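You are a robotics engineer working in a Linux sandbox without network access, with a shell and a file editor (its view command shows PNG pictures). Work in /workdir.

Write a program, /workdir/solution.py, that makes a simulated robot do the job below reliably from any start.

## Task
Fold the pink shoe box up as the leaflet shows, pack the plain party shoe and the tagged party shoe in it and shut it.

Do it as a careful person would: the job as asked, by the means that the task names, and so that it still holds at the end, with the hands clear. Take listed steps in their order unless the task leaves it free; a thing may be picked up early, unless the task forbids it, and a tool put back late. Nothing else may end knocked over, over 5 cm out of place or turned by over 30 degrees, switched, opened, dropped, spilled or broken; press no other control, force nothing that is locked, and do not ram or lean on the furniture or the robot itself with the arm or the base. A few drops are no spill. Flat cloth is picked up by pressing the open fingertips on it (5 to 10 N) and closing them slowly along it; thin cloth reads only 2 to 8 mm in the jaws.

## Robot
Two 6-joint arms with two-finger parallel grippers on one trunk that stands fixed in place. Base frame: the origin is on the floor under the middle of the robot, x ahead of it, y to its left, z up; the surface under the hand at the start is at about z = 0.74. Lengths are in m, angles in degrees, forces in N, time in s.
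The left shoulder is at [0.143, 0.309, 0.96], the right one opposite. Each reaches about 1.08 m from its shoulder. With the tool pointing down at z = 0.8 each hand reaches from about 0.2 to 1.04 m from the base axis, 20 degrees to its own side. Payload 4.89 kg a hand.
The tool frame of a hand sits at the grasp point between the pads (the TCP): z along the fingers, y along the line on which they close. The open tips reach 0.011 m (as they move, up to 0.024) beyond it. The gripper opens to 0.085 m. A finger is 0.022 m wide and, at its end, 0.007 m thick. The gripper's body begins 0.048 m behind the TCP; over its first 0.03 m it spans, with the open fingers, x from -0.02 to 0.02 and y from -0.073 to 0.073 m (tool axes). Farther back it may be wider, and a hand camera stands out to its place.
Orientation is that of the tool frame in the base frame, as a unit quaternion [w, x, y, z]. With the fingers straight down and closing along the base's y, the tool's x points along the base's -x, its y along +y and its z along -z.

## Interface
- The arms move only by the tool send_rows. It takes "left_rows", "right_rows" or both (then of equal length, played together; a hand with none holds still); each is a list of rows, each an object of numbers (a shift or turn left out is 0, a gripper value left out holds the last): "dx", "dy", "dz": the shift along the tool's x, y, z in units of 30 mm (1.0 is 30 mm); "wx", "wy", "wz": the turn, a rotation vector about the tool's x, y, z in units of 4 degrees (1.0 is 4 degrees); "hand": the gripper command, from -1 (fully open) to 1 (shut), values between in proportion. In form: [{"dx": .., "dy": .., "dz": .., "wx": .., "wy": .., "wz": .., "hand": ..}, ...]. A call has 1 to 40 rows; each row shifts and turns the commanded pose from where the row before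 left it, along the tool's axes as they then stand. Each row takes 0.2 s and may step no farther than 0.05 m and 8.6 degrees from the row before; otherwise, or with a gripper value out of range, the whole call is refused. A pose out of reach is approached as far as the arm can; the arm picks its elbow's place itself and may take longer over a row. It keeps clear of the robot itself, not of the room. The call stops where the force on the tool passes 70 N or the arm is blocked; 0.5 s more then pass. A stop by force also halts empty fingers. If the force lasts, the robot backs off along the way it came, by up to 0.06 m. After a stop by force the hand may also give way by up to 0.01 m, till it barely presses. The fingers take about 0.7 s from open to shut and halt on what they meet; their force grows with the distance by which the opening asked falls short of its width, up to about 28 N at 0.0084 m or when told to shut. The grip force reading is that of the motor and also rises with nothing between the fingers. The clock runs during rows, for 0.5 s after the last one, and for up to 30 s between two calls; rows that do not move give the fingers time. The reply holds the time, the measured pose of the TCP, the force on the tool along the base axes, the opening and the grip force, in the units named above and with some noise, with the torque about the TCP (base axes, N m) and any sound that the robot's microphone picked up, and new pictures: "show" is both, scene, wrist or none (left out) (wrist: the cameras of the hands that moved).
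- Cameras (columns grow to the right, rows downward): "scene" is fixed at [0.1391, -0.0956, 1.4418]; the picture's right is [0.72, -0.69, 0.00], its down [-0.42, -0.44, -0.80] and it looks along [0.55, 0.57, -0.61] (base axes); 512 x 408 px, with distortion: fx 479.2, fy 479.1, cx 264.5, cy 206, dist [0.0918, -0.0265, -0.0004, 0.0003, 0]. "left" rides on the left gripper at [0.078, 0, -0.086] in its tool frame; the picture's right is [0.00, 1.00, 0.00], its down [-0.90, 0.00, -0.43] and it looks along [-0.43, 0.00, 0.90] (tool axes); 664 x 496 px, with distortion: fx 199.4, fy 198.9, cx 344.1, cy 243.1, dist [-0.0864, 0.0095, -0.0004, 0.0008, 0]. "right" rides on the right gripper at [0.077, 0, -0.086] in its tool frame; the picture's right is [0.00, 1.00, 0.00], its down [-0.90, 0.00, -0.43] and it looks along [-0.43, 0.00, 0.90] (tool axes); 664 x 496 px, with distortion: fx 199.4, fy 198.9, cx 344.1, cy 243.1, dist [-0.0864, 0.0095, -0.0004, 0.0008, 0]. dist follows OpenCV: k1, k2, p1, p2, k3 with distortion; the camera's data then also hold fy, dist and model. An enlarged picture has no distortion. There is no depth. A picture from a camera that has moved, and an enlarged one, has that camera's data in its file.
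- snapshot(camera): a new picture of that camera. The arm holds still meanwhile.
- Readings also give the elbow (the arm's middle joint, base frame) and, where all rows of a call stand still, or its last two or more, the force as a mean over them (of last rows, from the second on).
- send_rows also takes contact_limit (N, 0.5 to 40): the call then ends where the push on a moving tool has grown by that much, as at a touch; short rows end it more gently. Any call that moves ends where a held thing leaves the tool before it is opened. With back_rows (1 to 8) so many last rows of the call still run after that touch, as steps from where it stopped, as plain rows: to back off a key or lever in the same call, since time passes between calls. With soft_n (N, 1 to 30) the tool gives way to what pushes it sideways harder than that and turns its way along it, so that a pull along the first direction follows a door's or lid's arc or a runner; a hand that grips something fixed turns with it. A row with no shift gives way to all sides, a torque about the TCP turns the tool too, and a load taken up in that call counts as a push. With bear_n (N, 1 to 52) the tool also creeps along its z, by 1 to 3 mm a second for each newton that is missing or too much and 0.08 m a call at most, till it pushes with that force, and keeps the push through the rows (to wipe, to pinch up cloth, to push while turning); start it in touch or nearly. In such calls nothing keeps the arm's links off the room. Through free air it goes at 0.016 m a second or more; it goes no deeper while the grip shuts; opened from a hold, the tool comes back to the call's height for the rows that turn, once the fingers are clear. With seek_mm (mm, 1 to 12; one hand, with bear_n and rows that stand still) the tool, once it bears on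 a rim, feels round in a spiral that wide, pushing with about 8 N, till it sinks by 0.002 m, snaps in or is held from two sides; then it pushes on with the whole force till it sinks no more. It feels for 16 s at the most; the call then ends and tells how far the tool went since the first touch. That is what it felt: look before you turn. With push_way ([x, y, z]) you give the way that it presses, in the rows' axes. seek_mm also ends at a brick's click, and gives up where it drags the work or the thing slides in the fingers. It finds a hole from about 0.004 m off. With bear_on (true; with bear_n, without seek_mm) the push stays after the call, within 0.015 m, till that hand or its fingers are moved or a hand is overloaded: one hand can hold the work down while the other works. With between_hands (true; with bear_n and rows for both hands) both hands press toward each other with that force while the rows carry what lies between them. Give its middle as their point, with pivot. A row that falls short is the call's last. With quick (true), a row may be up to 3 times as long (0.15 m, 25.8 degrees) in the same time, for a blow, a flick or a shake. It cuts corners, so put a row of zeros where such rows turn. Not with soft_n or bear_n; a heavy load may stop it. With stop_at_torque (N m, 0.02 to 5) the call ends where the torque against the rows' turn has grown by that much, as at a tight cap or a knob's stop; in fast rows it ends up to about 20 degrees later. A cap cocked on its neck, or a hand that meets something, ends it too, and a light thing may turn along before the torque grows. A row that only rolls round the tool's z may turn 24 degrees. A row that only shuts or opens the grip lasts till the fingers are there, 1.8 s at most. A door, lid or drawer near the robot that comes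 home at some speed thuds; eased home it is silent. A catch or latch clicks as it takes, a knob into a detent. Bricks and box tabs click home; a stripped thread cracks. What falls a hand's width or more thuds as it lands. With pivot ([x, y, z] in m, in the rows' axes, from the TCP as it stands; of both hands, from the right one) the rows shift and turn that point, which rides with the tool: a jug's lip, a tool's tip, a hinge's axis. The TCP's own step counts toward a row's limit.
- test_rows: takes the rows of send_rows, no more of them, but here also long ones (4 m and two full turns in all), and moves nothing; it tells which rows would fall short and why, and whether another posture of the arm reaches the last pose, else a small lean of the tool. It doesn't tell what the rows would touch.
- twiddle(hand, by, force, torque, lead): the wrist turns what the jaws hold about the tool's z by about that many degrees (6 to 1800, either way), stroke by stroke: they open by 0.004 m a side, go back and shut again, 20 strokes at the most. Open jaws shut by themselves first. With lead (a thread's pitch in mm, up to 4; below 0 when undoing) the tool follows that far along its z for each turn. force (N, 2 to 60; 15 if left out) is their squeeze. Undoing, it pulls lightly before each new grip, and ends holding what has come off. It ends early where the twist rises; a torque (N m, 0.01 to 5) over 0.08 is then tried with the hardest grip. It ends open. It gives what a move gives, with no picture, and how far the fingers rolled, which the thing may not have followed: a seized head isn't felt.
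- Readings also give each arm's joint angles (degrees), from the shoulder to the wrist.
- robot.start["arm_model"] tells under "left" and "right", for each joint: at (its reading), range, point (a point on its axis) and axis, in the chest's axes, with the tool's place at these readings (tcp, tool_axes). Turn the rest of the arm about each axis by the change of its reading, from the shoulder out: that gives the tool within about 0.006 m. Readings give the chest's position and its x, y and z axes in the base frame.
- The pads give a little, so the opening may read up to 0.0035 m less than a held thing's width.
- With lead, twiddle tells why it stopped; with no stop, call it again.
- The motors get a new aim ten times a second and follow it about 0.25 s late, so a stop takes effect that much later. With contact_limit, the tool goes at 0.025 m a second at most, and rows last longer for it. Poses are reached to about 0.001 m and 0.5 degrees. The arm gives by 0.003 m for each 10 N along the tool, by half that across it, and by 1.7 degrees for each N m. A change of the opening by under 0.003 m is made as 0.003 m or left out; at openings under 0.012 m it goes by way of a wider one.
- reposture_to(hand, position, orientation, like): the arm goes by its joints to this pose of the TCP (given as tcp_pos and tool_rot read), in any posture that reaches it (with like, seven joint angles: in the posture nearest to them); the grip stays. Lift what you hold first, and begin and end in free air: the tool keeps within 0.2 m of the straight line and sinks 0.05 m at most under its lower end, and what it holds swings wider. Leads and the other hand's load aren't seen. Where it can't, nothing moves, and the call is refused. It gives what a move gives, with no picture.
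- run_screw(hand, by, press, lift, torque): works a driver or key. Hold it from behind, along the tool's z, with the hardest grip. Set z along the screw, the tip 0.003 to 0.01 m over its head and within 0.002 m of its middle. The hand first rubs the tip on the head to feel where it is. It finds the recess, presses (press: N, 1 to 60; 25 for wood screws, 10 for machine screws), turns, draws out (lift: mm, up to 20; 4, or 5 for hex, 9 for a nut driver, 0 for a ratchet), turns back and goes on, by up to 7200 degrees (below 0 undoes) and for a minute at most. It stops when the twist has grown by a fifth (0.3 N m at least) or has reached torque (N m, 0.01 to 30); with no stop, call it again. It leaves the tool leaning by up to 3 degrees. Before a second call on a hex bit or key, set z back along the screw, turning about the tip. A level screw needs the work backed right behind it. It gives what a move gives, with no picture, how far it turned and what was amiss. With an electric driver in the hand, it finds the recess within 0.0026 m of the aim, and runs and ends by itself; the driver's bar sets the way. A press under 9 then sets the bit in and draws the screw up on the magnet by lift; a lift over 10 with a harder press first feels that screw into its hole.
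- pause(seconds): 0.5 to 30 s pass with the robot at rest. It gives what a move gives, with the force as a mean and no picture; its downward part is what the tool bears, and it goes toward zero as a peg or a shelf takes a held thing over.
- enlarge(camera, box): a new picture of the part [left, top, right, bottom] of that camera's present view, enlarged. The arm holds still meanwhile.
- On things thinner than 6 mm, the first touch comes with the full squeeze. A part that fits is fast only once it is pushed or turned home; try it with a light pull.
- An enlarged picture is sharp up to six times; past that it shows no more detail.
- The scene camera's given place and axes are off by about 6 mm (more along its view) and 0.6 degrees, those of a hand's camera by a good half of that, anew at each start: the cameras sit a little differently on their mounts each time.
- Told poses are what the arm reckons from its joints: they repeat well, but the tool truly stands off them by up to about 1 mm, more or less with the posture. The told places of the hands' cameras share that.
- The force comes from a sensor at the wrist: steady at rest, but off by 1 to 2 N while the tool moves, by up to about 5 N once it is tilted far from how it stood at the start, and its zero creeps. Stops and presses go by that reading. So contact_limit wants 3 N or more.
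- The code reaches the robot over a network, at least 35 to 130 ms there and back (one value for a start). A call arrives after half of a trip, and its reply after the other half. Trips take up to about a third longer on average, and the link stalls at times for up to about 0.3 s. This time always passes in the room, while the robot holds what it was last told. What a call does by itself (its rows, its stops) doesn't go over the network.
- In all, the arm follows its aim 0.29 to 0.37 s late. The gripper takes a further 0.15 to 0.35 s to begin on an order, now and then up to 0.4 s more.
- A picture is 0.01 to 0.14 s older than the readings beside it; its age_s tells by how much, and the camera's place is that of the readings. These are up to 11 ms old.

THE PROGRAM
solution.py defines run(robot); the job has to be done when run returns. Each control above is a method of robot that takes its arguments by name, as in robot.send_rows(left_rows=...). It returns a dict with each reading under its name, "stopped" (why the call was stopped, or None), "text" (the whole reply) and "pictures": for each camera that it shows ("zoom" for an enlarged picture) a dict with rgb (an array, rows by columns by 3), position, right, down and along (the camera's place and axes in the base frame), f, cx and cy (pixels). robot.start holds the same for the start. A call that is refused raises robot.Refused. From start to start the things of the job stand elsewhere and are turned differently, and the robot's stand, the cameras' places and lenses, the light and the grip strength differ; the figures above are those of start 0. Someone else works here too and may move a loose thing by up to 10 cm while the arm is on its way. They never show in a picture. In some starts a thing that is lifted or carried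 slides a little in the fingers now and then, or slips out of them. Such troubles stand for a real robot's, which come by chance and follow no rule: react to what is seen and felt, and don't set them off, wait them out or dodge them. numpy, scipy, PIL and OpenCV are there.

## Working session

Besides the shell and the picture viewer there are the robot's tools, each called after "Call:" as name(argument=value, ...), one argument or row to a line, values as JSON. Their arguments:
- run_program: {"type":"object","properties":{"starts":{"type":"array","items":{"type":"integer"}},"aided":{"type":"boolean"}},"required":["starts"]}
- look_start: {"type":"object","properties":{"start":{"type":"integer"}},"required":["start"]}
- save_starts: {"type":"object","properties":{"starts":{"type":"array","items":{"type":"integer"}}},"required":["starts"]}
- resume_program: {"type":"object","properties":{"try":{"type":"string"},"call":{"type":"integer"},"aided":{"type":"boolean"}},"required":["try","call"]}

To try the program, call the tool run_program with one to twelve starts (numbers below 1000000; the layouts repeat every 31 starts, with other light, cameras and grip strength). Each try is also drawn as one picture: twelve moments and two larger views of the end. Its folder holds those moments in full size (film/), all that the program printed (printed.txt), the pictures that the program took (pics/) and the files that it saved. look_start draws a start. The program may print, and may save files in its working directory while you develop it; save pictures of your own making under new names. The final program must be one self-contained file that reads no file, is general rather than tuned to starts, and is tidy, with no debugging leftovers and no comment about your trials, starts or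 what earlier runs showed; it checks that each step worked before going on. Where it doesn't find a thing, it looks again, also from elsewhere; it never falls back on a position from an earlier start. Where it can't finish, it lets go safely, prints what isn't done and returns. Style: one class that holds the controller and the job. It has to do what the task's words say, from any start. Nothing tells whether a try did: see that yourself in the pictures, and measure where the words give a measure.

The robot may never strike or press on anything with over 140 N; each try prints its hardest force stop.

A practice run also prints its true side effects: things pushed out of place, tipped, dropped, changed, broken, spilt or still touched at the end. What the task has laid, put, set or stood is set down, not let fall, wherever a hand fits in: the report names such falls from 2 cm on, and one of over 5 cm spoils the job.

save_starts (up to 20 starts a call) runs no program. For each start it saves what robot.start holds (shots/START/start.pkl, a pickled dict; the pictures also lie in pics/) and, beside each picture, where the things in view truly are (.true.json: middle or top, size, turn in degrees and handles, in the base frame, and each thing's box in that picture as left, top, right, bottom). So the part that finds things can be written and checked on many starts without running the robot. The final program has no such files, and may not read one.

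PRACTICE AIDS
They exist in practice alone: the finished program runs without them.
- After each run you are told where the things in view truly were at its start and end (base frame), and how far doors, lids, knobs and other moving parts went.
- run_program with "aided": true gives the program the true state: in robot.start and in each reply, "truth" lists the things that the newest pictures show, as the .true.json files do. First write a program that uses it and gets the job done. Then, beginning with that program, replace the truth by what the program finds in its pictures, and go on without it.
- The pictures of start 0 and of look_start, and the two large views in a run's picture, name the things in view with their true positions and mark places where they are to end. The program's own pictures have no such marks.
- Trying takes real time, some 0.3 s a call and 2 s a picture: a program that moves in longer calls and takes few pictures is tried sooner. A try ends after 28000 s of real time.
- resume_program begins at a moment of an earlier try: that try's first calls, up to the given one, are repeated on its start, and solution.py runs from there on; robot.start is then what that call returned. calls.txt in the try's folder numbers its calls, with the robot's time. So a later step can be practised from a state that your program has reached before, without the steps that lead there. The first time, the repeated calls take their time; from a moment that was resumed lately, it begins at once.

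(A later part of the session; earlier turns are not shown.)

```bash
cd /workdir/dev; sed -n 1,330p steps.py
```

```text
#CLASS
class Steps(Vision):
    # Handling the card

    def approach(self, hover):
        """Take hands to their hover poses; begin anew where the box has been moved meanwhile."""
        for _ in range(3):
            paths = hover()
            self.move(paths, wait=2)
            state = self.locate([self.snap(h) for h in HANDS if h not in self.busy])
            if state and max(abs(state[key] - self.state[key]) for key in PLACE) < 7:
                return
            self.park(*(side for side, h in HAND.items() if h in paths))
            self.look()
        self.move(hover())

    def attempt(self, step, *arguments):
        try:
            step(*arguments)
        except Halted:
            self.retreat()

    def achieve(self, step, done, failure):
        """Do a step, and again while its check fails."""
        for _ in range(3):
            self.attempt(step)
            if done():
                return
        raise RuntimeError(failure)

    def expect(self, angles):
        self.state.update(angles)
        self.loose.update(angles)

    def stands(self, name, least):
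        self.look(name)
        return self.state[name] >= least

    def against(self, point, normal, axes):
        """The pose in which the shut fingertips touch the card, from the normal's side, at a point of its middle."""
        stand = 1.3 + 11 * abs(normal @ axes[:, 0]) + 5.5 * abs(normal @ axes[:, 1])
        return self.pose(point + stand * normal, axes)

    def push_arc(self, hinge, out, up, radius, angles, axes):
        """Poses that push a flap, which lies along out and folds toward up, through the angles."""
        return [self.against(hinge + radius * (cos(a) * out + sin(a) * up), sin(a) * out - cos(a) * up, axes)
                for a in angles]

    def hook_arc(self, hinge, out, length, depth, angles, axes):
        """Poses that fold a flap up with a finger that leans outward and reaches so far under its free edge."""
        slope = np.degrees(np.arctan2(-axes[2, 2], -axes[:, 2] @ out)) + 7
        poses = []
        for a in angles:
            b = max(a, slope)
            edge = hinge + length * (cos(a) * out + sin(a) * Z)
            under = min(depth, (edge[2] - 8) / sin(b))
            poses.append(self.against(edge - under * (cos(b) * out + sin(b) * Z), sin(b) * out - cos(b) * Z, axes))
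        return poses

    def lift_edge(self, h, hinge, out, length, axes, newtons, angle):
        """Lift the free edge of a flat flap by the friction of an upright finger that is pushed against it."""
        def at(r, z):
            return self.pose(hinge + (r + 11) * out + z * Z, axes)
        for newtons in (newtons, newtons + 3, newtons + 5):
            self.move({h: [at(length + 9, 40), at(length + 9, 7)]}, step=25, wait=2)
            rest = self.force(h)
            self.move({h: at(length + 9, -4)}, step=2, strict=False, contact_limit=3)
            low, reach = self.tip(h)[2] - 0.5 if self.now['stopped'] else 1, length - newtons / 5
            self.move({h: at(length + 9, low)})
            for _ in range(4):
                self.move({h: at(reach, low)}, step=2, wait=2)
                push = (self.force(h) - rest) @ out
                if push > newtons - 1.5:
                    break
                reach -= min(4, (newtons - push) / 3)
            centre = (self.tip(h) - hinge) @ out - 11 - length
            rise = np.r_[1:4, 4:10:1.5, 10:angle + 1:2.5]
            self.move({h: [at(centre + (reach - centre) * cos(a), low + (reach - centre) * sin(a)) for a in rise]})
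            self.dwell(3)
            load = self.force(h); self.ang('lifted')
            self.move({h: at(length + 14, 0.9 * length * sin(angle))}, step=10, wait=5)
            self.resync(h)
            print(f'lifted {push:.1f} {load - self.force(h)} centre {centre:.1f} low {low:.1f}')
            if np.linalg.norm(load - self.force(h)) > 0.8:
                return

    def pinch_front(self, depth=31):
        """Pinch the front wall with the left hand; returns the tip's place and the tool's axes."""
        tilt = turn(V, np.clip(self.state['front'], 75, 90) - 90)
        tip, axes = vec(-69, 35, 1.3) + (63 - depth) * tilt @ Z, tilt @ tool(0, 0, 90)
        for _ in range(3):
            self.approach(lambda: {'left': self.pose(tip - 90 * axes[:, 2], axes, 35)})
            self.move({'left': self.pose(tip, axes, 35)}, step=20)
            self.move({'left': self.pose(tip, axes)}, wait=3)
            if 1 < self.width('left') < 6:
                return tip, axes
            self.let_go(tip, axes)
            self.park(1)
            self.look()
        raise RuntimeError('the front wall cannot be gripped')

    def let_go(self, tip, axes):
        self.move({'left': self.pose(tip, axes, 26)}, wait=3)
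        self.move({'left': self.pose(tip - 70 * axes[:, 2], axes, 26)})

    def slide(self, goal, depth):
        tip, axes = self.pinch_front(depth)
        paths = {h: [] for h in HANDS}
        for place in np.linspace([self.state[key] for key in PLACE], [goal[key] for key in PLACE], 9):
            self.state.update(zip(PLACE, place))
            paths['left'].append(self.pose(tip + Z, axes))
            paths['right'].append(self.lookout(-1))
        self.move(paths, step=16, wait=2, strict=False)
        self.let_go(tip, axes)
        self.park(1, -1)

    def arrange(self, goal, zones, extremes, left=400, right=220, back=60, depth=31):
        """Slide the box toward a goal, so that the zones (u, u, v, v) are free of shoes and the extremes within reach.

        Each extreme is a side, a place for that hand's fingertips and the tool's two leans.
        """
        table, zones, views = self.table, np.reshape(zones, (-1, 2, 2)), self.look()
        extremes = [(side, tip, tool(*leans)) for side, tip, *leans in extremes]
        for side in self.shoes:
            self.spot_shoe(side, views, 1.45)
        shoes = np.reshape([place[:3] + k * turn(Z, place[3]) @ U
                            for place in self.shoes.values() for k in (-62, -20, 20, 58)], (-1, 3))

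        def score(state):
            origin, axes = vec(state['x'], state['y'], TABLE), turn(Z, state['angle'])
            local = ((shoes - origin) @ axes)[:, None, :2]
            beyond = np.maximum(zones[..., 0] - local, local - zones[..., 1])
            room = np.linalg.norm(np.maximum(beyond, 0), axis=-1) + np.minimum(beyond.max(-1), 0)
            crowding = np.maximum(38 - room, 0).max(0, initial=0)
            strain = np.ravel([self.strain(side, (origin + axes @ (tip - 24 * hand[:, 2]), axes @ hand, 0))
                               for side, tip, hand in extremes])
            u, v, _ = (origin - table['origin']) @ table['axes']
            overhang = np.maximum((table['front'] + 120 - u, u - back,
                                   v + left - table['left'], table['right'] + right - v), 0)
            bearing = np.mean([np.degrees(np.arctan2(*(origin - p)[1::-1])) for p in self.shoulders.values()])
            away = np.abs(vec(*(state[key] for key in PLACE)) - goal - max(bearing, 0) * Z) / (35, 35, 6)
            hazard = (crowding @ crowding + strain @ strain) / 50 + overhang @ overhang / 10
            return -away @ np.minimum(away, 4) - hazard
        for _ in range(3):
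            best = climb(score, self.state, dict(x=24, y=24, angle=6), 4)
            print('arrange', goal, vec(*(self.state[k] for k in PLACE)), round(score(self.state), 1), '->', vec(*(best[k] for k in PLACE)), round(score(best), 1))
            if score(best) - score(self.state) < 1.5:
                return
            self.attempt(self.slide, best, depth)
            self.look()

    # Folding the tray

    def raise_front(self):
        """Lift the front wall's edge, reach under it and bend it over until it stands by itself."""
        ways = [(vec(-69, 30 + slew, 1.3), turn(Z, -slew) @ tool(-35, 0, 270)) for slew in (0, 15, 30, 45, 55)]
        hinge, hook = min(ways, key=lambda way: self.strain(1, self.pose(way[0] + (-86, 0, 29), way[1])).sum())
        ways = [(vec(50, v, 2.6), tool(0, lean)) for v, lean in ((-40, -30), (-85, -35), (-140, -40))]
        spot, holder = min(ways, key=lambda way: self.strain(-1, self.pose(*way)).sum())
        lifter, beside = tool(0.5), hinge[1] * V
        self.approach(lambda: {'left': self.pose((-152, 0, 90), lifter),
                               'right': self.pose(spot + (0, -20, 87), holder)})
        self.press('right', spot, holder, 40)
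        if self.state['front'] < 15:
            self.lift_edge('left', vec(-69, -25, 0), -U, 63, lifter, 18, 50)
        self.move({'left': [self.pose(beside + (-155, 0, 30), hook), self.pose(beside + (-145, 0, 8), hook)]})
        self.move({'left': self.hook_arc(hinge, -U, 63, 15, range(10, 131, 10), hook)}, step=7)
        self.move({'left': self.push_arc(hinge, -U, Z, 50, (140, 150, 160), hook)}, step=5)
        self.dwell(12); self.say('front bent'); self.ang()
        self.move({'left': [*self.push_arc(hinge, -U, Z, 50, (140, 120, 100, 80, 70), hook),
                            self.pose(beside + (-105, 0, 100), hook)]}, step=12)
        self.shift('right', vec(0, -40, 100))
        self.park(1, -1)
        self.expect({'front': 88, 'left front ear': -27, 'right front ear': -27})

    def raise_back(self):
        """Bring the right hand under the lid, and with it bend the back wall over until it stands by itself."""
        under, hinge = tool(4, -51, 120), vec(69, -58, 1.3)
        if self.state['back'] < 35:
            tip, axes = self.pinch_front()
            self.move({'right': [self.pose((120, -130, 190), tool(0, -35, 150)), self.pose((285, -140, 150), under)]})
            pivot, tilts = vec(-67, 238, 0), [turn(U, -24 * k) @ turn(V, -5 * k) for k in np.linspace(0, 1, 5)]
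            roll = [self.pose(pivot + tilt @ (tip - pivot), tilt @ axes) for tilt in tilts]
            self.move({'left': roll}, step=8, wait=1); self.heights()
            self.move({'right': [self.pose((285, -115, 80), under), self.pose((285, -57, 40), under)]}, step=20); self.heights()
            self.move({'left': roll[::-1]}, step=8); self.heights()
            self.let_go(tip, axes)
            self.move({'left': self.pose((-15, -20, 100), tool(-20))})
            self.press('left', vec(-15, -20, 2.6), tool(-20), 35)
            self.move({'right': self.push_arc(hinge, U, Z, 218, range(20, 106, 5), under)}, step=20)
            self.dwell(4)
            self.move({'right': self.push_arc(hinge, U, Z, 218, range(100, 39, -10), under)}, step=25)
            self.shift('left', 110 * Z)
        else:
            self.move({'right': [self.pose((130, -260, 230), tool(0, -35, 150)), self.pose((250, -200, 170), under),
                                 *self.push_arc(hinge, U, Z, 218, [40], under)]})
        self.move({'left': self.pose((-10, 205, 100), tool(-25, 10, 135))})
        self.press('left', vec(-10, 205, 2.6), tool(-25, 10, 135), 35)
        sweep = []
        for a in range(50, 141, 10):
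            k = np.interp(a, (90, 140), (0, 1))
            axes = tool(4 + 11 * k, 31 * k - 51, 120)
            sweep += self.push_arc(hinge + 28 * k * V, U, Z, 218, [a], axes)
        self.move({'right': sweep}, step=20)
        hinge = hinge + 28 * V
        self.move({'right': self.push_arc(hinge, U, Z, 52, [138], axes)}, step=8)
        self.move({'right': self.push_arc(hinge, U, Z, 52, (145, 152, 160, 168), axes)}, step=4)
        self.dwell(12); self.say('back bent'); self.ang('back bent')
        back = [self.push_arc(hinge, U, Z, 52, [a], tool(np.interp(a, (85, 140), (45, 15)), -30, 120))[0]
                for a in range(150, 79, -10)]
        self.move({'right': back + [self.pose((130, -190, 70), tool(30, -30, 120)),
                                    self.pose((90, -250, 190), tool(0, -30, 150))]}, step=20)
        self.shift('left', 110 * Z)
        self.park(1, -1)
        self.expect({'back': 92, 'lid': 0, 'left back ear': -35, 'right back ear': -35})

    def hold_base(self, side):
        axes = tool(0, side * 15, 180 - 90 * side)
        if HAND[side] not in self.busy:
            self.approach(lambda: {HAND[side]: self.pose((-40, side * 90, 120), axes)})
            self.press(HAND[side], vec(-4, side * 40, 2.6), axes, 40)
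            self.look()

    def leave_base(self, side):
        self.shift(HAND[side], 25 * Z)
        self.shift(HAND[side], vec(-35, side * 40, 95))
        self.park(side)

    def ear_path(self, side, end, angles):
        hinge, poses = vec(end * 69, side * 105, 24), []
        for a in angles:
            if end > 0:
                axes = tool(np.interp(a, (-30, 60), (4, -23)), side * np.interp(a, (40, 110), (27, 15)),
                            180 - side * np.interp(a, (40, 100), (90, 0)))
                radius = np.interp(a, (40, 90), (60, 46))
            else:
                axes = tool(np.interp(a, (70, 130), (-12, 5)), side * 15)
                radius = np.interp(a, (0, 70), (54, 46))
            poses += self.push_arc(hinge, side * V, -end * U, radius, [a], axes)
        return poses

    def fold_ear(self, side, end, name):
        """Bend an ear so far in that it springs back to the line of the side wall."""
        self.hold_base(-side)
        h, out, up, ahead = HAND[side], side * self.axes @ V, 75 * Z, self.axes @ U
        path = self.ear_path(side, end, range(-50 - 10 * (end > 0), 161, 10))
        p, axes, _ = path[0]
        self.move({h: [(p + 1.6 * up + 65 * out - 50 * (end + 1) * ahead, axes, 0), (p + 0.7 * up + 55 * out, axes, 0),
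                       (p + 25 * out, axes, 0), path[0]]})
        self.move({h: path}, step=12)
        self.dwell(10); self.say('ear')
        back = self.ear_path(side, end, range(150, 89, -10))
        p, axes, _ = back[-1]
        self.move({h: back + [(p + 28 * out, axes, 0), (p + 45 * out + up - 20 * ahead, axes, 0)]}, step=15)
        self.park(side)
        self.expect({name: 88})

    def roll_path(self, side):
        """Poses in which one finger stands a side wall up and rolls it over while the other comes to lie behind it."""
        out, poses = side * V, []

        def way(angle):
            return cos(angle) * out + sin(angle) * Z

        def add(point, facing, lean, slant, gap=0, behind=None):
            axes, across, normal = turn(U, -side * lean) @ tool(-slant), way(-lean), way(facing - 90)
            finger = point + slant * U + normal * (1.3 + 11 * abs(normal @ axes[:, 0]) + 2.5 * abs(normal @ across))
            if behind:
                gap = (109.6 + behind - finger @ out) / cos(lean) - 3.5
            poses.append(self.pose(finger + (3.5 + gap / 2) * across, axes, gap))
        for outer, top, inner, radius, *hand in (
                (0, 0, 40, 27, 35, 15), (6, 5, 48, 26, 35, 15), (18, 8, 52, 26, 35, 15), (32, 8, 54, 26, 33, 20),
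                (46, 8, 54, 27, 30, 26, 10), (60, 8, 54, 28, 27, 32, 25), (75, 8, 54, 29, 24, 37, 40),
                (90, 10, 55, 31, 20, 37, 55), (90, 30, 55, 33, 20, 37, 50), (90, 48, 56, 35, 18, 37, 0, 12),
                (90, 65, 57, 37, 13, 37, 0, 9), (90, 78, 60, 39, 7, 37, 0, 6), (90, 86, 68, 40, 2, 37, 0, 4),
                (90, 88, 79, 40, 0, 37, 0, 2)):
            facing = outer + top + inner
            crease = 108.3 * out + 1.3 * Z + 63.2 * way(outer) + 6.7 * way(outer + top)
            add(crease + radius * way(facing), facing, *hand)
        return poses

    def fold_side(self, side):
        """Stand a side wall up, roll it over the ears and press it down until its tabs click."""
        h, lifter, astride = HAND[side], tool(camera=270), tool(-37)
        self.hold_base(-side)
        self.move({h: self.pose((-4, side * 250, 110), lifter)})
        self.lift_edge(h, vec(-4, side * 177, 0), side * V, 61.2, lifter, 15, 68); self.ang('rest')
        path = self.roll_path(side)
        axes = self.axes.T @ path[0][1]
        self.move({h: [self.pose((15, side * 265, 50), axes), self.pose((15, side * 245, 14), axes), path[0]]}, step=15)
        self.move({h: path[1:8]}, step=10)
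        self.move({h: path[8:]}, step=5); self.ang('rolled')
        self.move({h: self.pose((37, side * 105, 26), astride, 14)}, wait=2)
        self.leave_base(-side)
        self.busy.add(h)
        self.clicks = 0
        self.expect({f'{h} {part}': 90 for part in ('outer', 'top', 'inner')})
        for gap, newtons in ((7.5, 40), (4.5, 50), (7.5, 52), (1, 52)):
            self.grip(h, gap)
            self.bear(h, newtons, 4); self.say(f'pressed {self.clicks}', [h]); self.ang()
            if self.clicks:
                break
        else:
            self.hold_base(-side)
        self.move({h: self.pose(self.tip(h) + 3 * Z, astride, 26)}, wait=3)
        self.move({h: self.pose((-20, side * 105, 110), astride, 26)})
        self.park(side)

    def locked(self, h):
        """Whether a side wall stands rolled over; from then on it holds the ears and the other walls square."""
        parts = [f'{h} {part}' for part in ('outer', 'top', 'inner')]
        self.state.update(dict.fromkeys(parts, 90))
        if self.stands(parts[0], 80):
            fixed = ['front', 'back', f'{h} front ear', f'{h} back ear', *parts]
            self.state.update(dict.fromkeys(fixed, 90))
            self.loose -= set(fixed)
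            return True
        self.expect(dict.fromkeys(parts, self.state[parts[0]]))
        self.look(*parts)
        return False

    def build_side(self, side):
        h = HAND[side]
        for end, name in ((1, h + ' back ear'), (-1, h + ' front ear')):
            self.achieve(lambda: self.fold_ear(side, end, name), lambda: self.stands(name, 50),
                         f'the {name} does not stay in')
        self.achieve(lambda: self.fold_side(side), lambda: self.locked(h), f'the {h} wall is not locked')

    # Packing the shoes
```

```bash
cd /workdir/dev; sed -n 331,640p steps.py
```

```text
    def holding(self, place, hand, gap=0.0, back=0.0):
        """The pose of a hand, with the axes given in the shoe's own, that holds by its waist a shoe at a place."""
        place = vec(*place)
        shoe = turn(Z, place[3]) @ turn(V, place[4])
        axes = shoe @ hand
        return self.pose(place[:3] + shoe @ vec(-8, 0, 18) - back * axes[:, 2], axes, 46)[:2] + (gap,)

    def stance(self, side, place):
        """The least lean toward the heel, and cant, with which an arm reaches a shoe and then the box."""
        def cost(lean, cant):
            poses = (self.holding(place, tool(-lean, -cant)),
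                     self.holding(place + (0, 0, 50, 0, 0), tool(-lean, -cant), back=60),
                     self.holding((-20, 0, 84, -90 * side, 0), tool(-lean)))
            return abs(lean - place[4]) + 2 * cant + np.max([self.strain(side, pose) for pose in poses], 0).sum()
        return min(product(range(0, 50, 5), range(0, 25, 5)), key=lambda angles: cost(*angles))

    def shoe_in_box(self, views):
        """The place of a shoe, other than the one packed before, that stands lengthwise in the box, or None."""
        places = product(range(-40, 41, 8), (-16, 0, 16), [2.6], (-105, -90, -75, 75, 90, 105), [0])
        place = self.find_shoe(views, self.in_base([*places]), 0.8)
        return None if place is None else self.in_box(place)

    def make_room(self):
        self.arrange((620, 0, -42), [(-80, 230, -170, 170)],
                     [(-1, (-29, -8, 100), 0, -15), (1, (-25, 235, 58), -40, 0)])

    def stray_shoe(self):
        """The place of a shoe that lies in, on or against the box, as seen from four sides, or None."""
        views = self.look()
        for side, h in HAND.items():
            self.move({h: self.viewpoint(side, (-45, side * 50, 215), tool(-20))}, wait=2, strict=False)
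            views.append(self.snap(h))
            self.park(side)
        places = [(u, v, z, heading, pitch)
                  for u, v, heading in product(range(-90, 51, 14), range(-168, 169, 14), range(0, 360, 20))
                  for z, pitch in ((2, 0), (35, -25), (35, 25), (48, -38), (48, 38), (66, 0))]
        place = self.find_shoe(views, self.in_base(places), 0.9, level=False)
        return None if place is None else self.in_box(place)

    def seek_shoe(self, side):
        """Look for a shoe on its side of the table, from several places if need be; draw the box away if it is near."""
        h, views = HAND[side], []
        for u, v, lean in ((130, 270, 25), (-20, 260, 10), (200, 230, 10)):
            self.move({h: self.viewpoint(side, (u, side * v, 275), tool(-lean))}, wait=2, strict=False)
            views.append(self.snap(h))
            found = self.spot_shoe(side, views, 1.2)
            if found is not None:
                if (np.abs(self.in_box(found)[:2]) > (260, 195)).any():
                    return self.in_box(found)
                break
        self.park(side)
        stray = self.stray_shoe()
        if stray is not None and (found is None or stray[2] > 12):
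            return stray
        if found is None:
            raise RuntimeError('a shoe cannot be found')
        self.make_room()
        return self.in_box(found)

    def hover_over(self, side, place):
        """Hover over a shoe, and seek it anew if it is not seen there; returns its place and the stance."""
        for _ in range(4):
            lean, cant = self.stance(side, place); print('stance', lean, cant)
            way = [self.holding(place + (0, 0, 50, 0, 0), tool(-lean, -cant), 80, back) for back in (130, 60)]
            self.move({HAND[side]: way}, wait=2, strict=False)
            if place[2] > 1:
                return place, lean, cant
            seen = self.find_shoe([self.snap(HAND[side])], self.in_base([place]), 1.3)
            if seen is not None and np.abs(wrap(self.in_box(seen) - place)).max() < 15:
                return self.in_box(seen), lean, cant
            place = self.seek_shoe(side)
        raise Halted('a shoe is not where it was seen')

    def set_down(self, h, place, hand):
        """Lower the shoe by feel; tells whether it came all the way."""
        pose = self.holding(place, hand)
        self.move({h: pose}, step=8, wait=1, retries=0, strict=False, contact_limit=6); self.say('down', [h])
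        return self.measured(h)[0][2] < pose[0][2] + 10

    def put_in(self, h, way, place, hand):
        """Carry a shoe along a way and lower it into the box; tells whether it went in."""
        self.carry(h, [self.holding(step, hand) for step in way])
        self.state = self.locate([self.snap(other) for other in HANDS if other != h]) or self.state
        self.move({h: self.holding((*place[:2], 72, *place[3:]), hand)}, wait=1, retries=0)
        return self.set_down(h, place, hand)

    def stow(self, side, place, u, height):
        """Grip a shoe and carry it round the lid's wing, across the side wall and down into the box.

        A shoe that can be reached only by its heel, or that does not go in, is set down beside the box.
        """
        place, lean, cant = self.hover_over(side, place)
        h, gap, heading = HAND[side], 56 if place[2] > 1 else 80, -90 * side
        hand, canted = tool(-lean), tool(-lean, -cant)
        remote = self.strain(side, self.holding(place, canted))[0] > 20
        place = place - 42 * remote * vec(cos(place[3]), sin(place[3]), 0, 0, 0)
        self.move({h: self.holding(place, canted, gap, 45)}, wait=3 * (gap < 80))
        self.move({h: self.holding(place, canted, gap)}, step=8, contact_limit=10)
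        self.move({h: self.holding(place, canted)}, wait=4); self.say('fetched', [h])
        if not 30 < self.width(h) < 54:
            raise Halted('a shoe is not gripped')
        way = [(40, side * 255, 12, 0, 0), (-25, side * 235, 40, 0, 0), (-35, side * 190, 84, heading / 3, 0),
               (-30, side * 100, 84, heading, 0), (min(u, -12), 0, 84, heading, 0)]
        at_box = abs(place[1]) < 170 and place[0] < 70
        self.move({h: self.holding(place + (0, 0, 84 if at_box else 12, 0, 0), canted)}, retries=0)
        place = vec(u, 0, 2.6 + height, heading, 0)
        if remote or not self.put_in(h, way[4 * at_box:], place, hand):
            back = way[:1] if remote else way[::-1]
            self.move({h: [self.holding(step, hand) for step in back]}, step=20, retries=0)
            place = way[0] - vec(0, 0, 14, 0, 0)
            self.set_down(h, place, hand)
        self.grip(h, 54, 3)
        self.move({h: [self.holding(place + (du, 0, dz, 0, 0), hand, 54) for du, dz in ((0, 42), (-10, 88))]}, step=15)

    def carry(self, h, path):
        self.move({h: path}, step=20, wait=2, retries=0)

    def release(self, h):
        """Open a hand and lift it; a shoe that it still holds is first set down by feel."""
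        if self.width(h) > self.gap[h] + 25:
            self.shift(h, -self.tip(h)[2] * Z, step=8, contact_limit=6)
        self.grip(h, max(56, self.gap[h]))
        self.shift(h, 100 * Z)

    def pack(self, side, u, height):
        place = None
        for _ in range(6):
            try:
                self.stow(side, self.seek_shoe(side) if place is None else place, u, height)
            except Halted:
                self.release(HAND[side])
            self.park(side)
            place = self.shoe_in_box(self.look()); self.shoe_truth()
            if place is not None and place[0] > u - 12 and abs(place[1]) < 22:
                self.shoes.pop(side, None)
                return
        raise RuntimeError('a shoe is not in the box')

    def at_back(self):
        """Whether the first shoe stands at the back wall; from then on it is left out of the search for shoes."""
        place = self.shoe_in_box(self.look())
        self.packed = place if place is not None and place[0] > 24 else None
        return self.packed is not None

    def push_back(self):
        """Open the fingers between the front wall and the first shoe, which so slides to the back wall."""
        axes = tool(7, 0, 90)
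        self.approach(lambda: {'left': self.pose((-44, 0, 125), tool(0, 0, 90))})
        self.move({'left': [self.pose((-44, 0, 60), axes), self.pose((-48, 0, 21), axes)]}, step=15, contact_limit=10)
        self.move({'left': [self.pose((gap / 2 - 48, 0, 21 - gap / 15), axes, gap) for gap in range(6, 64, 7)]}, wait=3); self.say('spread')
        self.move({'left': self.pose((-20, 0, 19), axes, 40)}, wait=2)
        self.move({'left': self.pose((-30, 0, 125), tool(0, 0, 90), 40)})
        self.park(1)

    # Shutting the lid

    def fold_tuck(self):
        """Pinch the tuck flap and twist it toward the box."""
        def at(angle, gap=0.0, reach=27, down=0.0, aside=0.0):
            tilt = turn(V, -angle)
            return self.pose(vec(72, aside, 198.8 - down) + reach * tilt @ Z, tilt @ tool(0, 0, 90), gap)
        self.approach(lambda: {'left': self.pose((-10, 170, 250), tool(-10, 5, 120), 60)})
        self.move({'left': [at(8, 60, aside=135), at(8, 60)]})
        self.move({'left': at(8)}, wait=3)
        self.move({'left': [at(a, down=1.5) for a in range(16, 89, 9)]}, spin=5, strict=False)
        self.dwell(12); self.say('tuck')
        self.move({'left': [at(a, down=0.5) for a in range(79, 54, -8)]}, spin=5)
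        self.move({'left': at(55, 40)}, wait=3)
        self.move({'left': at(55, 40, 85)})
        self.park(1)
        self.expect({'tuck': 47})

    def wing_grip(self, side, wing, lid=0.0, gap=0.0, back=0.0):
        """The pose of a hand that pinches a wing of the lid."""
        twist, shut = turn(Z, side * wing), turn(V, -lid)
        axes = twist @ tool(0, side * 25, 180 - 90 * side)
        tip = vec(0, side * 97, 72) + twist @ (side * 38 * V) - back * axes[:, 2]
        return self.pose(LID_HINGE + shut @ tip - np.interp(lid, (0, 15), (0.5, 2)) * Z, shut @ axes, gap)

    def enter_wings(self):
        """Pinch both wings, twist them in and lower the lid by them until they are between the side walls."""
        def both(*poses):
            return {h: [self.wing_grip(side, *pose) for pose in poses] for side, h in HAND.items()}
        self.approach(lambda: {h: self.pose((0, side * 190, 220), tool(0, side * 15, 180 - 60 * side), 50)
                               for side, h in HAND.items()})
        wing, lid = np.mean([self.state[h + ' wing'] for h in HANDS]), self.state['lid']
        self.move(both((wing, lid, 50, 70), (wing, lid, 50)), step=18)
        self.move(both((wing, lid)), wait=3)
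        self.expect({'left wing': 50, 'right wing': 50})
        if not all(1 < self.width(h) < 6 for h in HANDS):
            raise Halted('a wing is not gripped')
        self.move(both(*((wing, a) for a in np.linspace(lid, 0, 6)), *((a,) for a in np.linspace(wing, 95, 6))), spin=5); self.say('wings'); self.ang()
        self.move(both(*((np.interp(a, (30, 45), (95, 90)), a) for a in range(0, 46, 5))), spin=3); self.say('lid'); self.ang()

    def leave_wing(self, side):
        self.move({HAND[side]: self.wing_grip(side, 90, 45, 18)}, wait=3)
        self.move({HAND[side]: self.wing_grip(side, 90, 45, 18, 75)}, step=15)

    def claw(self, lid, tuck, gap, lift=0.0):
        """The pose of the left hand with one fingertip on the tuck flap and the other over the lid."""
        along = turn(V, -lid - tuck) @ Z
        finger = LID_HINGE + turn(V, -lid) @ vec(0, 20, 134.5) + 27 * along + 3.3 * np.cross(V, along) + lift * Z
        return self.pose(finger + (gap / 2 + 2) * turn(V, -31) @ U, tool(-31, 0, 90), gap)

    def lid_push(self, lid, gap, lift=0.0):
        """The pose of the left hand with its far fingertip on the lid."""
        finger = LID_HINGE + turn(V, -lid) @ vec(1.3, 20, 108) + lift * Z
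        return self.pose(finger - gap / 2 * turn(V, -31) @ U, tool(-31, 0, 90), gap)

    def enter_tuck(self):
        """Take the lid over from the wings, back the box with the right hand and steer the flap into it."""
        stop = tool(8, -10, 330)
        self.leave_wing(1)
        self.move({'left': self.pose((-150, 120, 190), tool(-50, 8, 150))}, wait=2)
        self.state.update({'lid': 45, 'left wing': 88, 'right wing': 88})
        self.loose, self.busy = set(), {'right'}
        self.look()
        self.move({'left': [self.pose((-100, 50, 210), tool(-31, 0, 90), 50), self.claw(45, 47, 50, 20)]})
        self.move({'left': self.claw(45, 47, 50)}, step=8, wait=1); self.say('touch')
        self.leave_wing(-1); self.ang('right free')
        self.move({'right': [self.pose((-90, -200, 140), tool(-33, -18, 200)),
                             self.pose((20, -200, 150), tool(0, -8, 270)),
                             *(self.pose(tip, stop) for tip in ((115, -170, 110), (105, -10, 60), (97, -10, 38)))]})
        self.move({'right': self.pose((80, -10, 38), stop)}, step=5); self.say('stop'); self.ang()
        tip_in = ((48, 58, 50), (52, 70, 50), (55, 82, 50))
        curl = ((57, 95, 46), (58, 108, 38), (60, 121, 30))
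        sink = ((65, 120, 31), (70, 116, 34))
        for phase in (tip_in, curl, sink):
            self.move({'left': [self.claw(*angles) for angles in phase]}, step=5, wait=1); self.say('tuck'); self.ang()
        self.move({'left': [self.lid_push(70 + k / 2, 34 + 4 * k) for k in range(1, 6)]}, wait=2); self.say('open'); self.ang()
        self.move({'right': [self.pose((105, -10, 50), stop), self.pose((105, -60, 190), tool(0, -10, 300))]})
        self.park(-1)

    def close_lid(self):
        if self.state['lid'] < 45:
            self.enter_wings()
            self.enter_tuck()
        elif self.state['tuck'] > 75:
            self.approach(lambda: {'left': self.lid_push(60, 54, 30)})
        else:
            raise RuntimeError('the tuck flap is outside the box')
        self.move({'left': [self.lid_push(lid, 54) for lid in (74, 78, 82, 86, 89, 92)]}, step=5); self.say('shut'); self.ang()
        self.dwell(10)
        self.move({'left': self.lid_push(92, 54, 80)}, step=8)

    def is_shut(self):
        """Look across the lid from both sides: it has to lie flat, its flap inside."""
        self.move({h: self.viewpoint(side, (-50, side * 160, 165), tool(-43, side * 20, 180 - 25 * side))
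                   for side, h in HAND.items()}, wait=2, strict=False)
        flaps = {'lid': 90, 'tuck': 90, 'left wing': 88, 'right wing': 88}
        self.expect(flaps)
        views = self.look(*flaps)
        self.park(1, -1); print('excess', [self.excess({**self.state, **flaps}, view) for view in views])
        return min(self.excess({**self.state, **flaps}, view) for view in views) < 12

    # The job

    def walls(self):
        self.achieve(self.raise_front, lambda: self.stands('front', 65), 'the front wall does not stand')
        self.arrange((630, 10, -45), [FLAPS, EARS_OUT, (132, 323, -150, 150)],
                     [(-1, (285, -140, 150), 4, -51), (-1, (87, -30, 51), 45, -30), (1, (-15, -20, 100), -20, 0)],
                     back=-12)
        self.achieve(self.raise_back, lambda: self.stands('back', 80), 'the back wall does not stand')

    def right_side(self):
        self.arrange((640, 0, -46), [FLAPS, EARS_OUT, (-45, 40, -330, -230)],
                     [(-1, (15, -265, 50), -16, -34), (-1, (-20, -105, 110), -37, 0), (-1, (127, -179, 76), 4, -27),
                      (-1, (-118, -190, 120), -12, -15)])
        self.build_side(-1)

    def left_side(self):
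        self.arrange((590, -20, -22), [(-70, 70, -112, 241), (-132, 135, 0, 185), (-45, 40, 230, 330)],
                     [(1, (15, 265, 50), -16, 34), (1, (127, 179, 76), 4, 27), (-1, (-4, -40, 36), 0, -15)], left=455)
        self.build_side(1)

    def shoes_in(self):
        self.make_room()
        self.pack(1, -5, 0)
        self.achieve(self.push_back, self.at_back, 'the first shoe is not at the back')
        self.pack(-1, -29, 8)

    def shut(self):
        self.arrange((575, -10, -22), [],
                     [(1, (-160, 120, 190), -50, 8), (1, (-88, 97, 112), -70, 0), (1, (35, 0, 198), -91, 0),
                      (-1, (-105, -150, 130), -45, -10), (-1, (95, -10, 60), 8, -10)], left=430, right=155, depth=15)
        self.achieve(self.fold_tuck, lambda: self.stands('tuck', 30), 'the tuck flap is not folded')
        self.achieve(self.close_lid, self.is_shut, 'the lid is not shut')

    def work(self):
        stages = [(self.calibrate, 'finding the blank'), (self.walls, 'the front and back walls'),
                  (self.right_side, 'the right wall'), (self.left_side, 'the left wall'),
                  (self.shoes_in, 'packing the shoes'), (self.shut, 'shutting the lid')]
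        try:
            while stages:
                stages[0][0]()
                del stages[0]
            print('The box is folded, packed and shut.')
        except (RuntimeError, self.robot.Refused) as error:
            print(f'Stopped: {error}. Not done: {", ".join(name for _, name in stages)}.')
            with suppress(RuntimeError, self.robot.Refused):
                self.retreat()
```

```bash
cd /workdir/dev; cat dbg.py mk.py final.py ed.py data.py t18.py show.py
```

```text
#END
import pickle
np.set_printoptions(precision=1, suppress=True, linewidth=220)
SHORT = {'front wall': 'front', 'back wall': 'back', 'lid': 'lid', 'tuck flap': 'tuck'}
for _h in HANDS:
    SHORT.update({f'{_h} {a}': f'{_h} {b}' for a, b in (('front ear',) * 2, ('back ear',) * 2, ('lid wing', 'wing'), ('outer wall', 'outer'), ('wall top', 'top'), ('inner wall', 'inner'))})
def abbr(n): return ''.join(w[0] for w in n.split()).upper()
import builtins
LOG = open('log.txt', 'w')
def print(*a):
    builtins.print(*a, file=LOG, flush=True)
    t = ' '.join(map(str, a))
    if any(k in t for k in ('FAILED', 'HALTED', 'STOP', 'RETRY', 'DONE')): builtins.print(t[:200])
class Spy:
    def __init__(s, robot): s.r = robot; s.start = robot.start; s.n = 0; s.Refused = robot.Refused; s.truth = {}; s.take(robot.start)
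    def take(s, rep):
        t = rep.get('truth') or []
        for x in (t['things'] if isinstance(t, dict) else t): s.truth[x['name']] = dict(x, n=s.n)
    def __getattr__(s, k):
        f = getattr(s.r, k)
        def g(**kw):
            out = f(**kw); s.n += 1; s.take(out); return out
        return g
class Debug:
    verbose = False; angs = False
    def fresh(s): return {k: t for k, t in s.robot.truth.items() if t['n'] >= s.robot.n - 1}
    def true_state(s):
        out = {}
        for k, t in s.fresh().items():
            if k == 'pink shoe box': out.update(x=1000 * t['centre'][0], y=1000 * t['centre'][1], angle=t['yaw'] + 90)
            elif k[14:] in SHORT and 'now' in t: out[SHORT[k[14:]]] = t['now']
        return out
    def view(s, h, picture):
        v = super().view(h, picture); v['raw'] = picture; v['width'] = s.width(h); return v
    def keep(s, views, **kw):
        raw = [(v['hand'], v.get('width', 85), dict(v['raw'], rgb=cv2.imencode('.png', v['raw']['rgb'])[1])) for v in views]
        pickle.dump(dict(views=raw, prior=s.state, loose=s.loose, busy=s.busy, table=s.table, shoes=s.shoes, packed=s.packed, greys=s.greys, truth=s.true_state(), things=s.fresh(), **kw), open(f"{'s' if 'place' in kw else 'b'}_{s.robot.n:03d}.pkl", 'wb'))
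    def note(s, views, scans, state, counts):
        t = s.true_state(); out = f'[{s.robot.n}] look {counts[:, 0].sum()}/{counts[:, 1].sum()} min{(counts[:, 0] / (counts[:, 1] + 1)).min():.2f}'
        out += f" d{s.axes.T[:2, :2] @ vec(state['x'] - s.state['x'], state['y'] - s.state['y'])}"
        if 'x' in t: out += f" ERR{s.axes.T[:2, :2] @ vec(state['x'] - t['x'], state['y'] - t['y'])} {state['angle'] - t['angle']:.1f}"
        out += ''.join(f" {abbr(k)}={state[k]:.0f}" + (f'({t[k]:.0f})' if k in t else '') for k in sorted(s.loose | set(scans)) if k in scans or abs(state[k] - t.get(k, state[k])) > 8)
        print(' '.join(out.split())); s.keep(views, scans=scans, state=state)
    def note_shoe(s, views, score, place):
        out = f'[{s.robot.n}] shoe {score:.2f} {s.in_box(place)}'
        for k, t in s.fresh().items():
            e = turn(Z, t['yaw']).T @ (place[:3] + turn(Z, place[3]) @ turn(V, place[4]) @ (20 * Z) - 1000 * vec(*t['centre'])) if 'party shoe' in k else None
            if e is not None and np.abs(e).max() < 50: out += f" ERR{k[:5]}{e} {wrap(place[3] - t['yaw']):.0f} t{t['tilt']}"
        print(' '.join(out.split())); s.keep(views, place=place)
    def move(s, paths, *a, tag='', **kw):
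        n = s.clicks
        if 'right' in s.table:
            for h, ps in paths.items():
                side = 1 if h == 'left' else -1; worst = (999,)
                for p, R, _ in ps if isinstance(ps, list) else [ps]:
                    W = p - 242 * R[:, 2]; x, y, _ = W - vec(60, 420 * side, 0)
                    o = turn(Z, np.degrees(np.arctan2(y, x) + side * np.arcsin(134 / np.hypot(x, y)))) @ V
                    w = (W + 100 * unit(np.cross(o, R[:, 2])) + 127 * side * o - s.table['origin']) @ s.table['axes']
                    beyond = s.table['right'] - w[1]
                    c = s.table['left'] - w[1] if side > 0 else min(max(60 - beyond, w[2] - 64, s.table['front'] + 270 - w[0]), max(240 - beyond, w[2] - 156, s.table['front'] + 270 - w[0]))
                    worst = min(worst, (round(c), tuple(w.round().tolist())))
                if worst[0] < (70 if side > 0 else 90): print(f'[{s.robot.n}] NEAR {h}', *worst)
        try: super().move(paths, *a, **kw)
        except Halted:
            s.say('HALTED'); raise
        if s.clicks > n: tag += ' CLICK'
        if tag or ((s.now['stopped'] or 'short by' in s.now['text']) and 'contact_limit' not in kw) or s.verbose: s.say(tag, paths)
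    def say(s, tag, hs=HANDS):
        out = f"[{s.robot.n}] {tag}"
        for h in hs:
            if s.tip(h)[2] > 260: continue
            e = s.axes.T @ (s.measured(h)[0] - s.aim[h][0])
            out += f" |{h[0]} {s.tip(h).round()} F{s.force(h).round()} w{s.width(h):.1f}" + (f" err{e.round()}" if np.abs(e).max() > 2.5 else '')
        if s.now['stopped']: out += ' STOP ' + str(s.now['stopped'])[8:230]
        for l in s.now['text'].split('\n'):
            if 'sound' in l or 'heard' in l or 'short' in l or 'reach' in l: out += ' ## ' + l[:150]
        print(' '.join(out.replace('. ', ' ').replace('.]', ']').split()))
    def ang(s, tag=''):
        if not s.angs: return
        s.robot.snapshot(camera='scene'); t = s.true_state(); out = ''
        if 'x' in t: out = f"box{s.axes.T[:2, :2] @ vec(t['x'] - s.state['x'], t['y'] - s.state['y'])} {t['angle'] - s.state['angle']:.0f}"
        print('   T', tag, out, ' '.join(f'{abbr(k)}={v:.0f}' for k, v in sorted(t.items()) if k not in PLACE and abs(v - s.state[k]) > 2.5))
    def achieve(s, step, done, failure):
        def check():
            ok = done()
            if not ok: print(f'[{s.robot.n}] RETRY', failure)
            return ok
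        super().achieve(step, check, failure)
    def shoe_truth(s, tag=''):
        print('   S', tag, *[f"{k[:5]}{((1000 * vec(*x['centre']) - s.origin) @ s.axes).round()} h{wrap(x['yaw'] - s.state['angle']):.0f} t{x['tilt']} z{x['foot_top_z']}" for k, x in s.fresh().items() if 'party' in k])
    def heights(s):
        if not s.angs: return
        s.robot.snapshot(camera='scene'); t = s.fresh()
        print('   H', *[f"{abbr(k[14:]) or 'base'}{((1000 * vec(*x['centre']) - s.origin) @ s.axes).round()}{x.get('now', '')}" for k, x in t.items() if k[14:] in ('', 'tuck flap', 'lid', 'right lid wing', 'front wall', 'back wall', 'left inner wall') and 'pink' in k], f'w{s.width("left"):.1f}')
    def mark(s, tag):
        print(f'=== {tag} [{s.robot.n}] t={s.now["clock"]:.0f}')
        pickle.dump(dict(state=s.state, loose=s.loose, busy=s.busy, table=s.table, shoes=s.shoes, packed=s.packed, greys=s.greys), open(f'm_{tag}.pkl', 'wb'))
"""mk.py [RUN MARK] <<body : builds a dev solution.py"""
import sys,pickle,re
def parts():
    top=cls=''
    for f in ('core','vision','steps'):
        a,b=open(f'/workdir/dev/{f}.py').read().split('#CLASS\n'); top+=a.replace('#TOP\n',''); cls+=b+'\n\n'
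    return top,cls
def source(): return ''.join(parts())
if __name__=='__main__':
    import numpy as np
    s=source()+open('/workdir/dev/dbg.py').read()+'class J(Debug, Steps): pass\ndef run(robot):\n    d = J(Spy(robot))\n'
    if len(sys.argv)>2:
        s+=f"    d.__dict__.update(pickle.loads({open(f'/workdir/runs/{sys.argv[1]}/m_{sys.argv[2]}.pkl','rb').read()!r}))\n"
    body=sys.stdin.read() or "for step in 'calibrate walls right_side left_side shoes_in shut'.split():\n    getattr(d, step)(); d.mark(step)\nprint('DONE')\n"
    s+='    try:\n'+''.join('        '+l+'\n' for l in body.splitlines())+'    except RuntimeError as e:\n        print("FAILED", e); d.mark("failed")\n'
    open('/workdir/solution.py','w').write(s); compile(s,'s','exec')
"final.py : builds the tidy solution.py"
import re,ast
from mk import parts
top,cls=parts()
cls=re.sub(r"class (Vision|Steps)\(\w+\):\n","",cls).replace('class Core:\n','class BoxPacker:\n    """The controller and the job."""\n\n')
out=[]
for l in cls.split('\n'):
    l=re.sub(r"; (self\.(say|ang|heights|shoe_truth)|print)\(.*$","",l)
    if re.match(r"\s*(self\.(note|note_shoe|say|ang|heights)\(|print\((f'lifted|'arrange))",l): continue
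    out.append(l)
cls='\n'.join(out)
cls=re.sub(r"    def carry\(.*?\n\n","",cls,flags=re.S)
cls=re.sub(r"self\.carry\(h, (.*)\)\n",r"self.move({h: \1}, step=20, wait=2, retries=0)\n",cls)
cls=re.sub(r"\n{3,}","\n\n",cls).rstrip()+"\n\n\ndef run(robot):\n    BoxPacker(robot).work()\n"
s=re.sub(r"\n{4,}","\n\n\n",top)+cls
ast.parse(s); open('/workdir/solution.py','w').write(s); open('/workdir/dev/final_solution.py','w').write(s)
print(len(s.split('\n')),'lines; longest',max(map(len,s.split('\n')))); print([l.strip()[:60] for l in s.split('\n') if 'print' in l or '; self' in l])
S={f:open(f'/workdir/dev/{f}.py').read() for f in ('core','vision','steps')}
def R(a,b):
    hits=[f for f in S if a in S[f]]
    assert len(hits)==1 and S[hits[0]].count(a)==1,(a,hits)
    S[hits[0]]=S[hits[0]].replace(a,b)
def save():
    for f in S: open(f'/workdir/dev/{f}.py','w').write(S[f])
import sys,pickle,glob; sys.path.insert(0,'/workdir/dev')
import numpy as np, cv2
from mk import source
from layouts import layout
NS={}; exec(source(),NS); globals().update({k:v for k,v in NS.items() if not k.startswith('__')})
np.set_printoptions(precision=1, suppress=True, linewidth=220)
def start(s): return pickle.load(open(f'/workdir/shots/{s}/start.pkl','rb'))
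def grid(ims,cols,W=498):
    ims=[cv2.resize(i,(W,int(W*i.shape[0]/i.shape[1])),interpolation=cv2.INTER_AREA) for i in ims]; H=max(i.shape[0] for i in ims)
    ims=[np.pad(i,((0,H-i.shape[0]),(0,0),(0,0))) for i in ims]; ims+=[ims[0]*0]*(-len(ims)%cols)
    cv2.imwrite('/workdir/pics/w.png',np.vstack([np.hstack(ims[i:i+cols]) for i in range(0,len(ims),cols)]))
class Off(Steps):
    def __init__(s): s.greys={h:[] for h in HANDS}
    def move(s,*a,**k): pass
    def park(s,*a): pass
    def note(s,views,scans,state,counts): s.got=state; s.counts=counts
    def note_shoe(s,views,score,place): s.got=place; s.score=score
def load(path):
    if not path.startswith('/'): path='/workdir/runs/'+path
    o=pickle.load(open(path,'rb')); v=Off(); v.state=o['prior']; v.loose=o['loose']; v.busy=o['busy']; v.table=o['table']; v.shoes=o['shoes']; v.packed=o.get('packed'); v.greys=o.get('greys',v.greys); views=[]
    for h,w,p in o['views']:
        v.now={h+'_gripper_width':w/1000}; views.append(v.view(h,dict(p,rgb=cv2.imdecode(p['rgb'],1))))
    return v,views,o
def draw(v,state,view,k=2,crop=True,dots=True,reach=3):
    im=cv2.resize(np.ascontiguousarray(view['rgb'][:,:,::-1]),None,fx=k,fy=k,interpolation=cv2.INTER_CUBIC)
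    P,N,_=v.shape(state); px=v.faces(state,view,P,N)
    if dots:
        for p in px: cv2.circle(im,tuple(np.int32(((p+.5)*k-.5)*4)),3,(255,255,0),-1,shift=2)
        for p in v.match(state,view,reach)[1]: cv2.circle(im,tuple(np.int32(((p+.5)*k-.5)*4)),5,(0,255,0),-1,shift=2)
    if crop:
        lo=np.clip(px.min(0)-15,0,None); hi=np.minimum(px.max(0)+15,(664,400)); lo,hi=np.int32(lo*k),np.int32(hi*k); im=im[lo[1]:hi[1],lo[0]:hi[0]]
    return im
def abbr(n): return ''.join(w[0] for w in n.split()).upper()
def pic(v,run,name,width=0):
    import json
    c=json.load(open(f'/workdir/runs/{run}/pics/{name}.json')); h=name.split('_')[1]
    v.now={h+'_gripper_width':width/1000}
    return v.view(h,{**{k:c[k] for k in ('position','right','down','along','f','fy','cx','cy','dist')},'rgb':cv2.imread(f'/workdir/runs/{run}/pics/{name}.png')[:,:,::-1]})
def shoe_im(v,w,pl,k=4,r=70):
    im=cv2.resize(np.ascontiguousarray(w['rgb'][:,:,::-1]),None,fx=k,fy=k,interpolation=cv2.INTER_CUBIC)
    im=np.uint8(255*(im/255)**.6)
    for c,P in zip(((0,255,0),(0,0,255),(255,255,0)),SHOE.values()):
        for q in v.shoe_pixels(w,pl[None],P)[0]: cv2.circle(im,tuple(np.int32((q+.5)*k)),2,c,-1)
    c=np.int32(v.see(v.state,w,pl[:3]+20*Z)*k); r*=k
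    return np.pad(im,((r,r),(r,r),(0,0)))[c[1]:c[1]+2*r,c[0]:c[0]+2*r]
"dry run of the whole job on the surveyed layouts: placements and margins"
from kin import *
S=stages()
class Plan(Dry):
    def slide(s,goal,depth): s.state.update({k:goal[k] for k in PLACE})
    def look(s,*a): return []
    def spot_shoe(s,*a): pass
    def achieve(s,step,*a):
        n=step.__name__
        if n=='raise_front':
            s.robot.place(s); s.robot.rows.clear(); step(); r=s.robot.rows
            S['front']=np.array([[(h[0]-s.origin)@s.axes for h in row] for row in r])[::2],np.array([[s.axes.T@h[1] for h in row] for row in r])[::2]
        k={'raise_front':'front','raise_back':'back','close_lid':'shut'}.get(n)
        if k: s.rep(k)
    def rep(s,k,extra=''):
        g=[s.state[j] for j in PLACE]; m=margins(S[k],*g,s.table); m.pop('arms') if m['arms']>25 else 0
        s.out.append(f"{k}({g[0]:.0f},{g[1]:.0f},{g[2]:.0f}){extra} "+' '.join(f'{k}={v:.0f}' for k,v in m.items() if v<(10 if k[:2] in('j6','be','wa') else 20)))
    def build_side(s,side): s.rep(HAND[side])
    def pack(s,side,u,h):
        place=s.in_box(s.shoes.pop(side)); lean,cant=s.stance(side,place)
        s.out.append(f'{HAND[side][0]}shoe{lean}/{cant}')
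        s.robot.place(s); s.robot.rows.clear(); s.thick=42; s.hover_over=lambda side,place:(s.move({HAND[side]:[s.viewpoint(side,(130,side*270,275),tool(-25))]+[s.holding(place+(0,0,50,0,0),tool(-lean,-cant),80,b) for b in (130,60)]}),(place,lean,cant))[1]
        s.stow(side,place,u,h); s.thick=3; r=s.robot.rows
        seq=np.array([[(h[0]-s.origin)@s.axes for h in row] for row in r])[::2],np.array([[s.axes.T@h[1] for h in row] for row in r])[::2]
        m=margins(seq,*[s.state[j] for j in PLACE],s.table); s.out[-1]+=' '+' '.join(f'{k}={v:.0f}' for k,v in m.items() if v<(10 if k[:2] in('j6','be','wa') else 20))
def plan(state,table,shoes):
    r=Rec(); d=Plan.__new__(Plan); d.thick=3; Steps.__init__(d,r); d.state.update(state); d.table=table; d.shoes=dict(shoes); d.out=[]; r.place(d)
    for st in (d.walls,d.right_side,d.left_side,d.shoes_in,d.shut): st()
    return '| '.join(d.out)
def marks():
    seen={}
    for f in sorted(glob.glob('/workdir/runs/0[5-9]*/m_calibrate.pkl')+glob.glob('/workdir/runs/1*/m_calibrate.pkl')):
        M=pickle.load(open(f,'rb')); n=int(f.split('start')[1].split('/')[0])%31
        if M['shoes'] and all(p is not None for p in M['shoes'].values()):
            M['shoes']={k:(p if len(p)==5 else vec(p[0],p[1],740,p[-1],0)) for k,p in M['shoes'].items()}; seen[n]=M
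    return dict(sorted(seen.items()))
if __name__=='__main__':
    for n,M in marks().items(): print(n,plan(M['state'],M['table'],M['shoes']))
"show.py PKL... : raw and overlay"
from data import *
ims=[]; mode=[a for a in sys.argv[1:] if a in('raw','truth','got','prior')] or ['raw','got']
for f in [a for a in sys.argv[1:] if a.endswith('pkl')]:
    v,views,o=load(f)
    for m in mode:
        st={'raw':o.get('state',v.state),'got':o.get('state',v.state),'prior':v.state,'truth':{**o.get('state',v.state),**o['truth']}}[m]
        ims+=[draw(v,st,w,3,dots=m!='raw') for w in views[:2]]
grid(ims,2,700)
```

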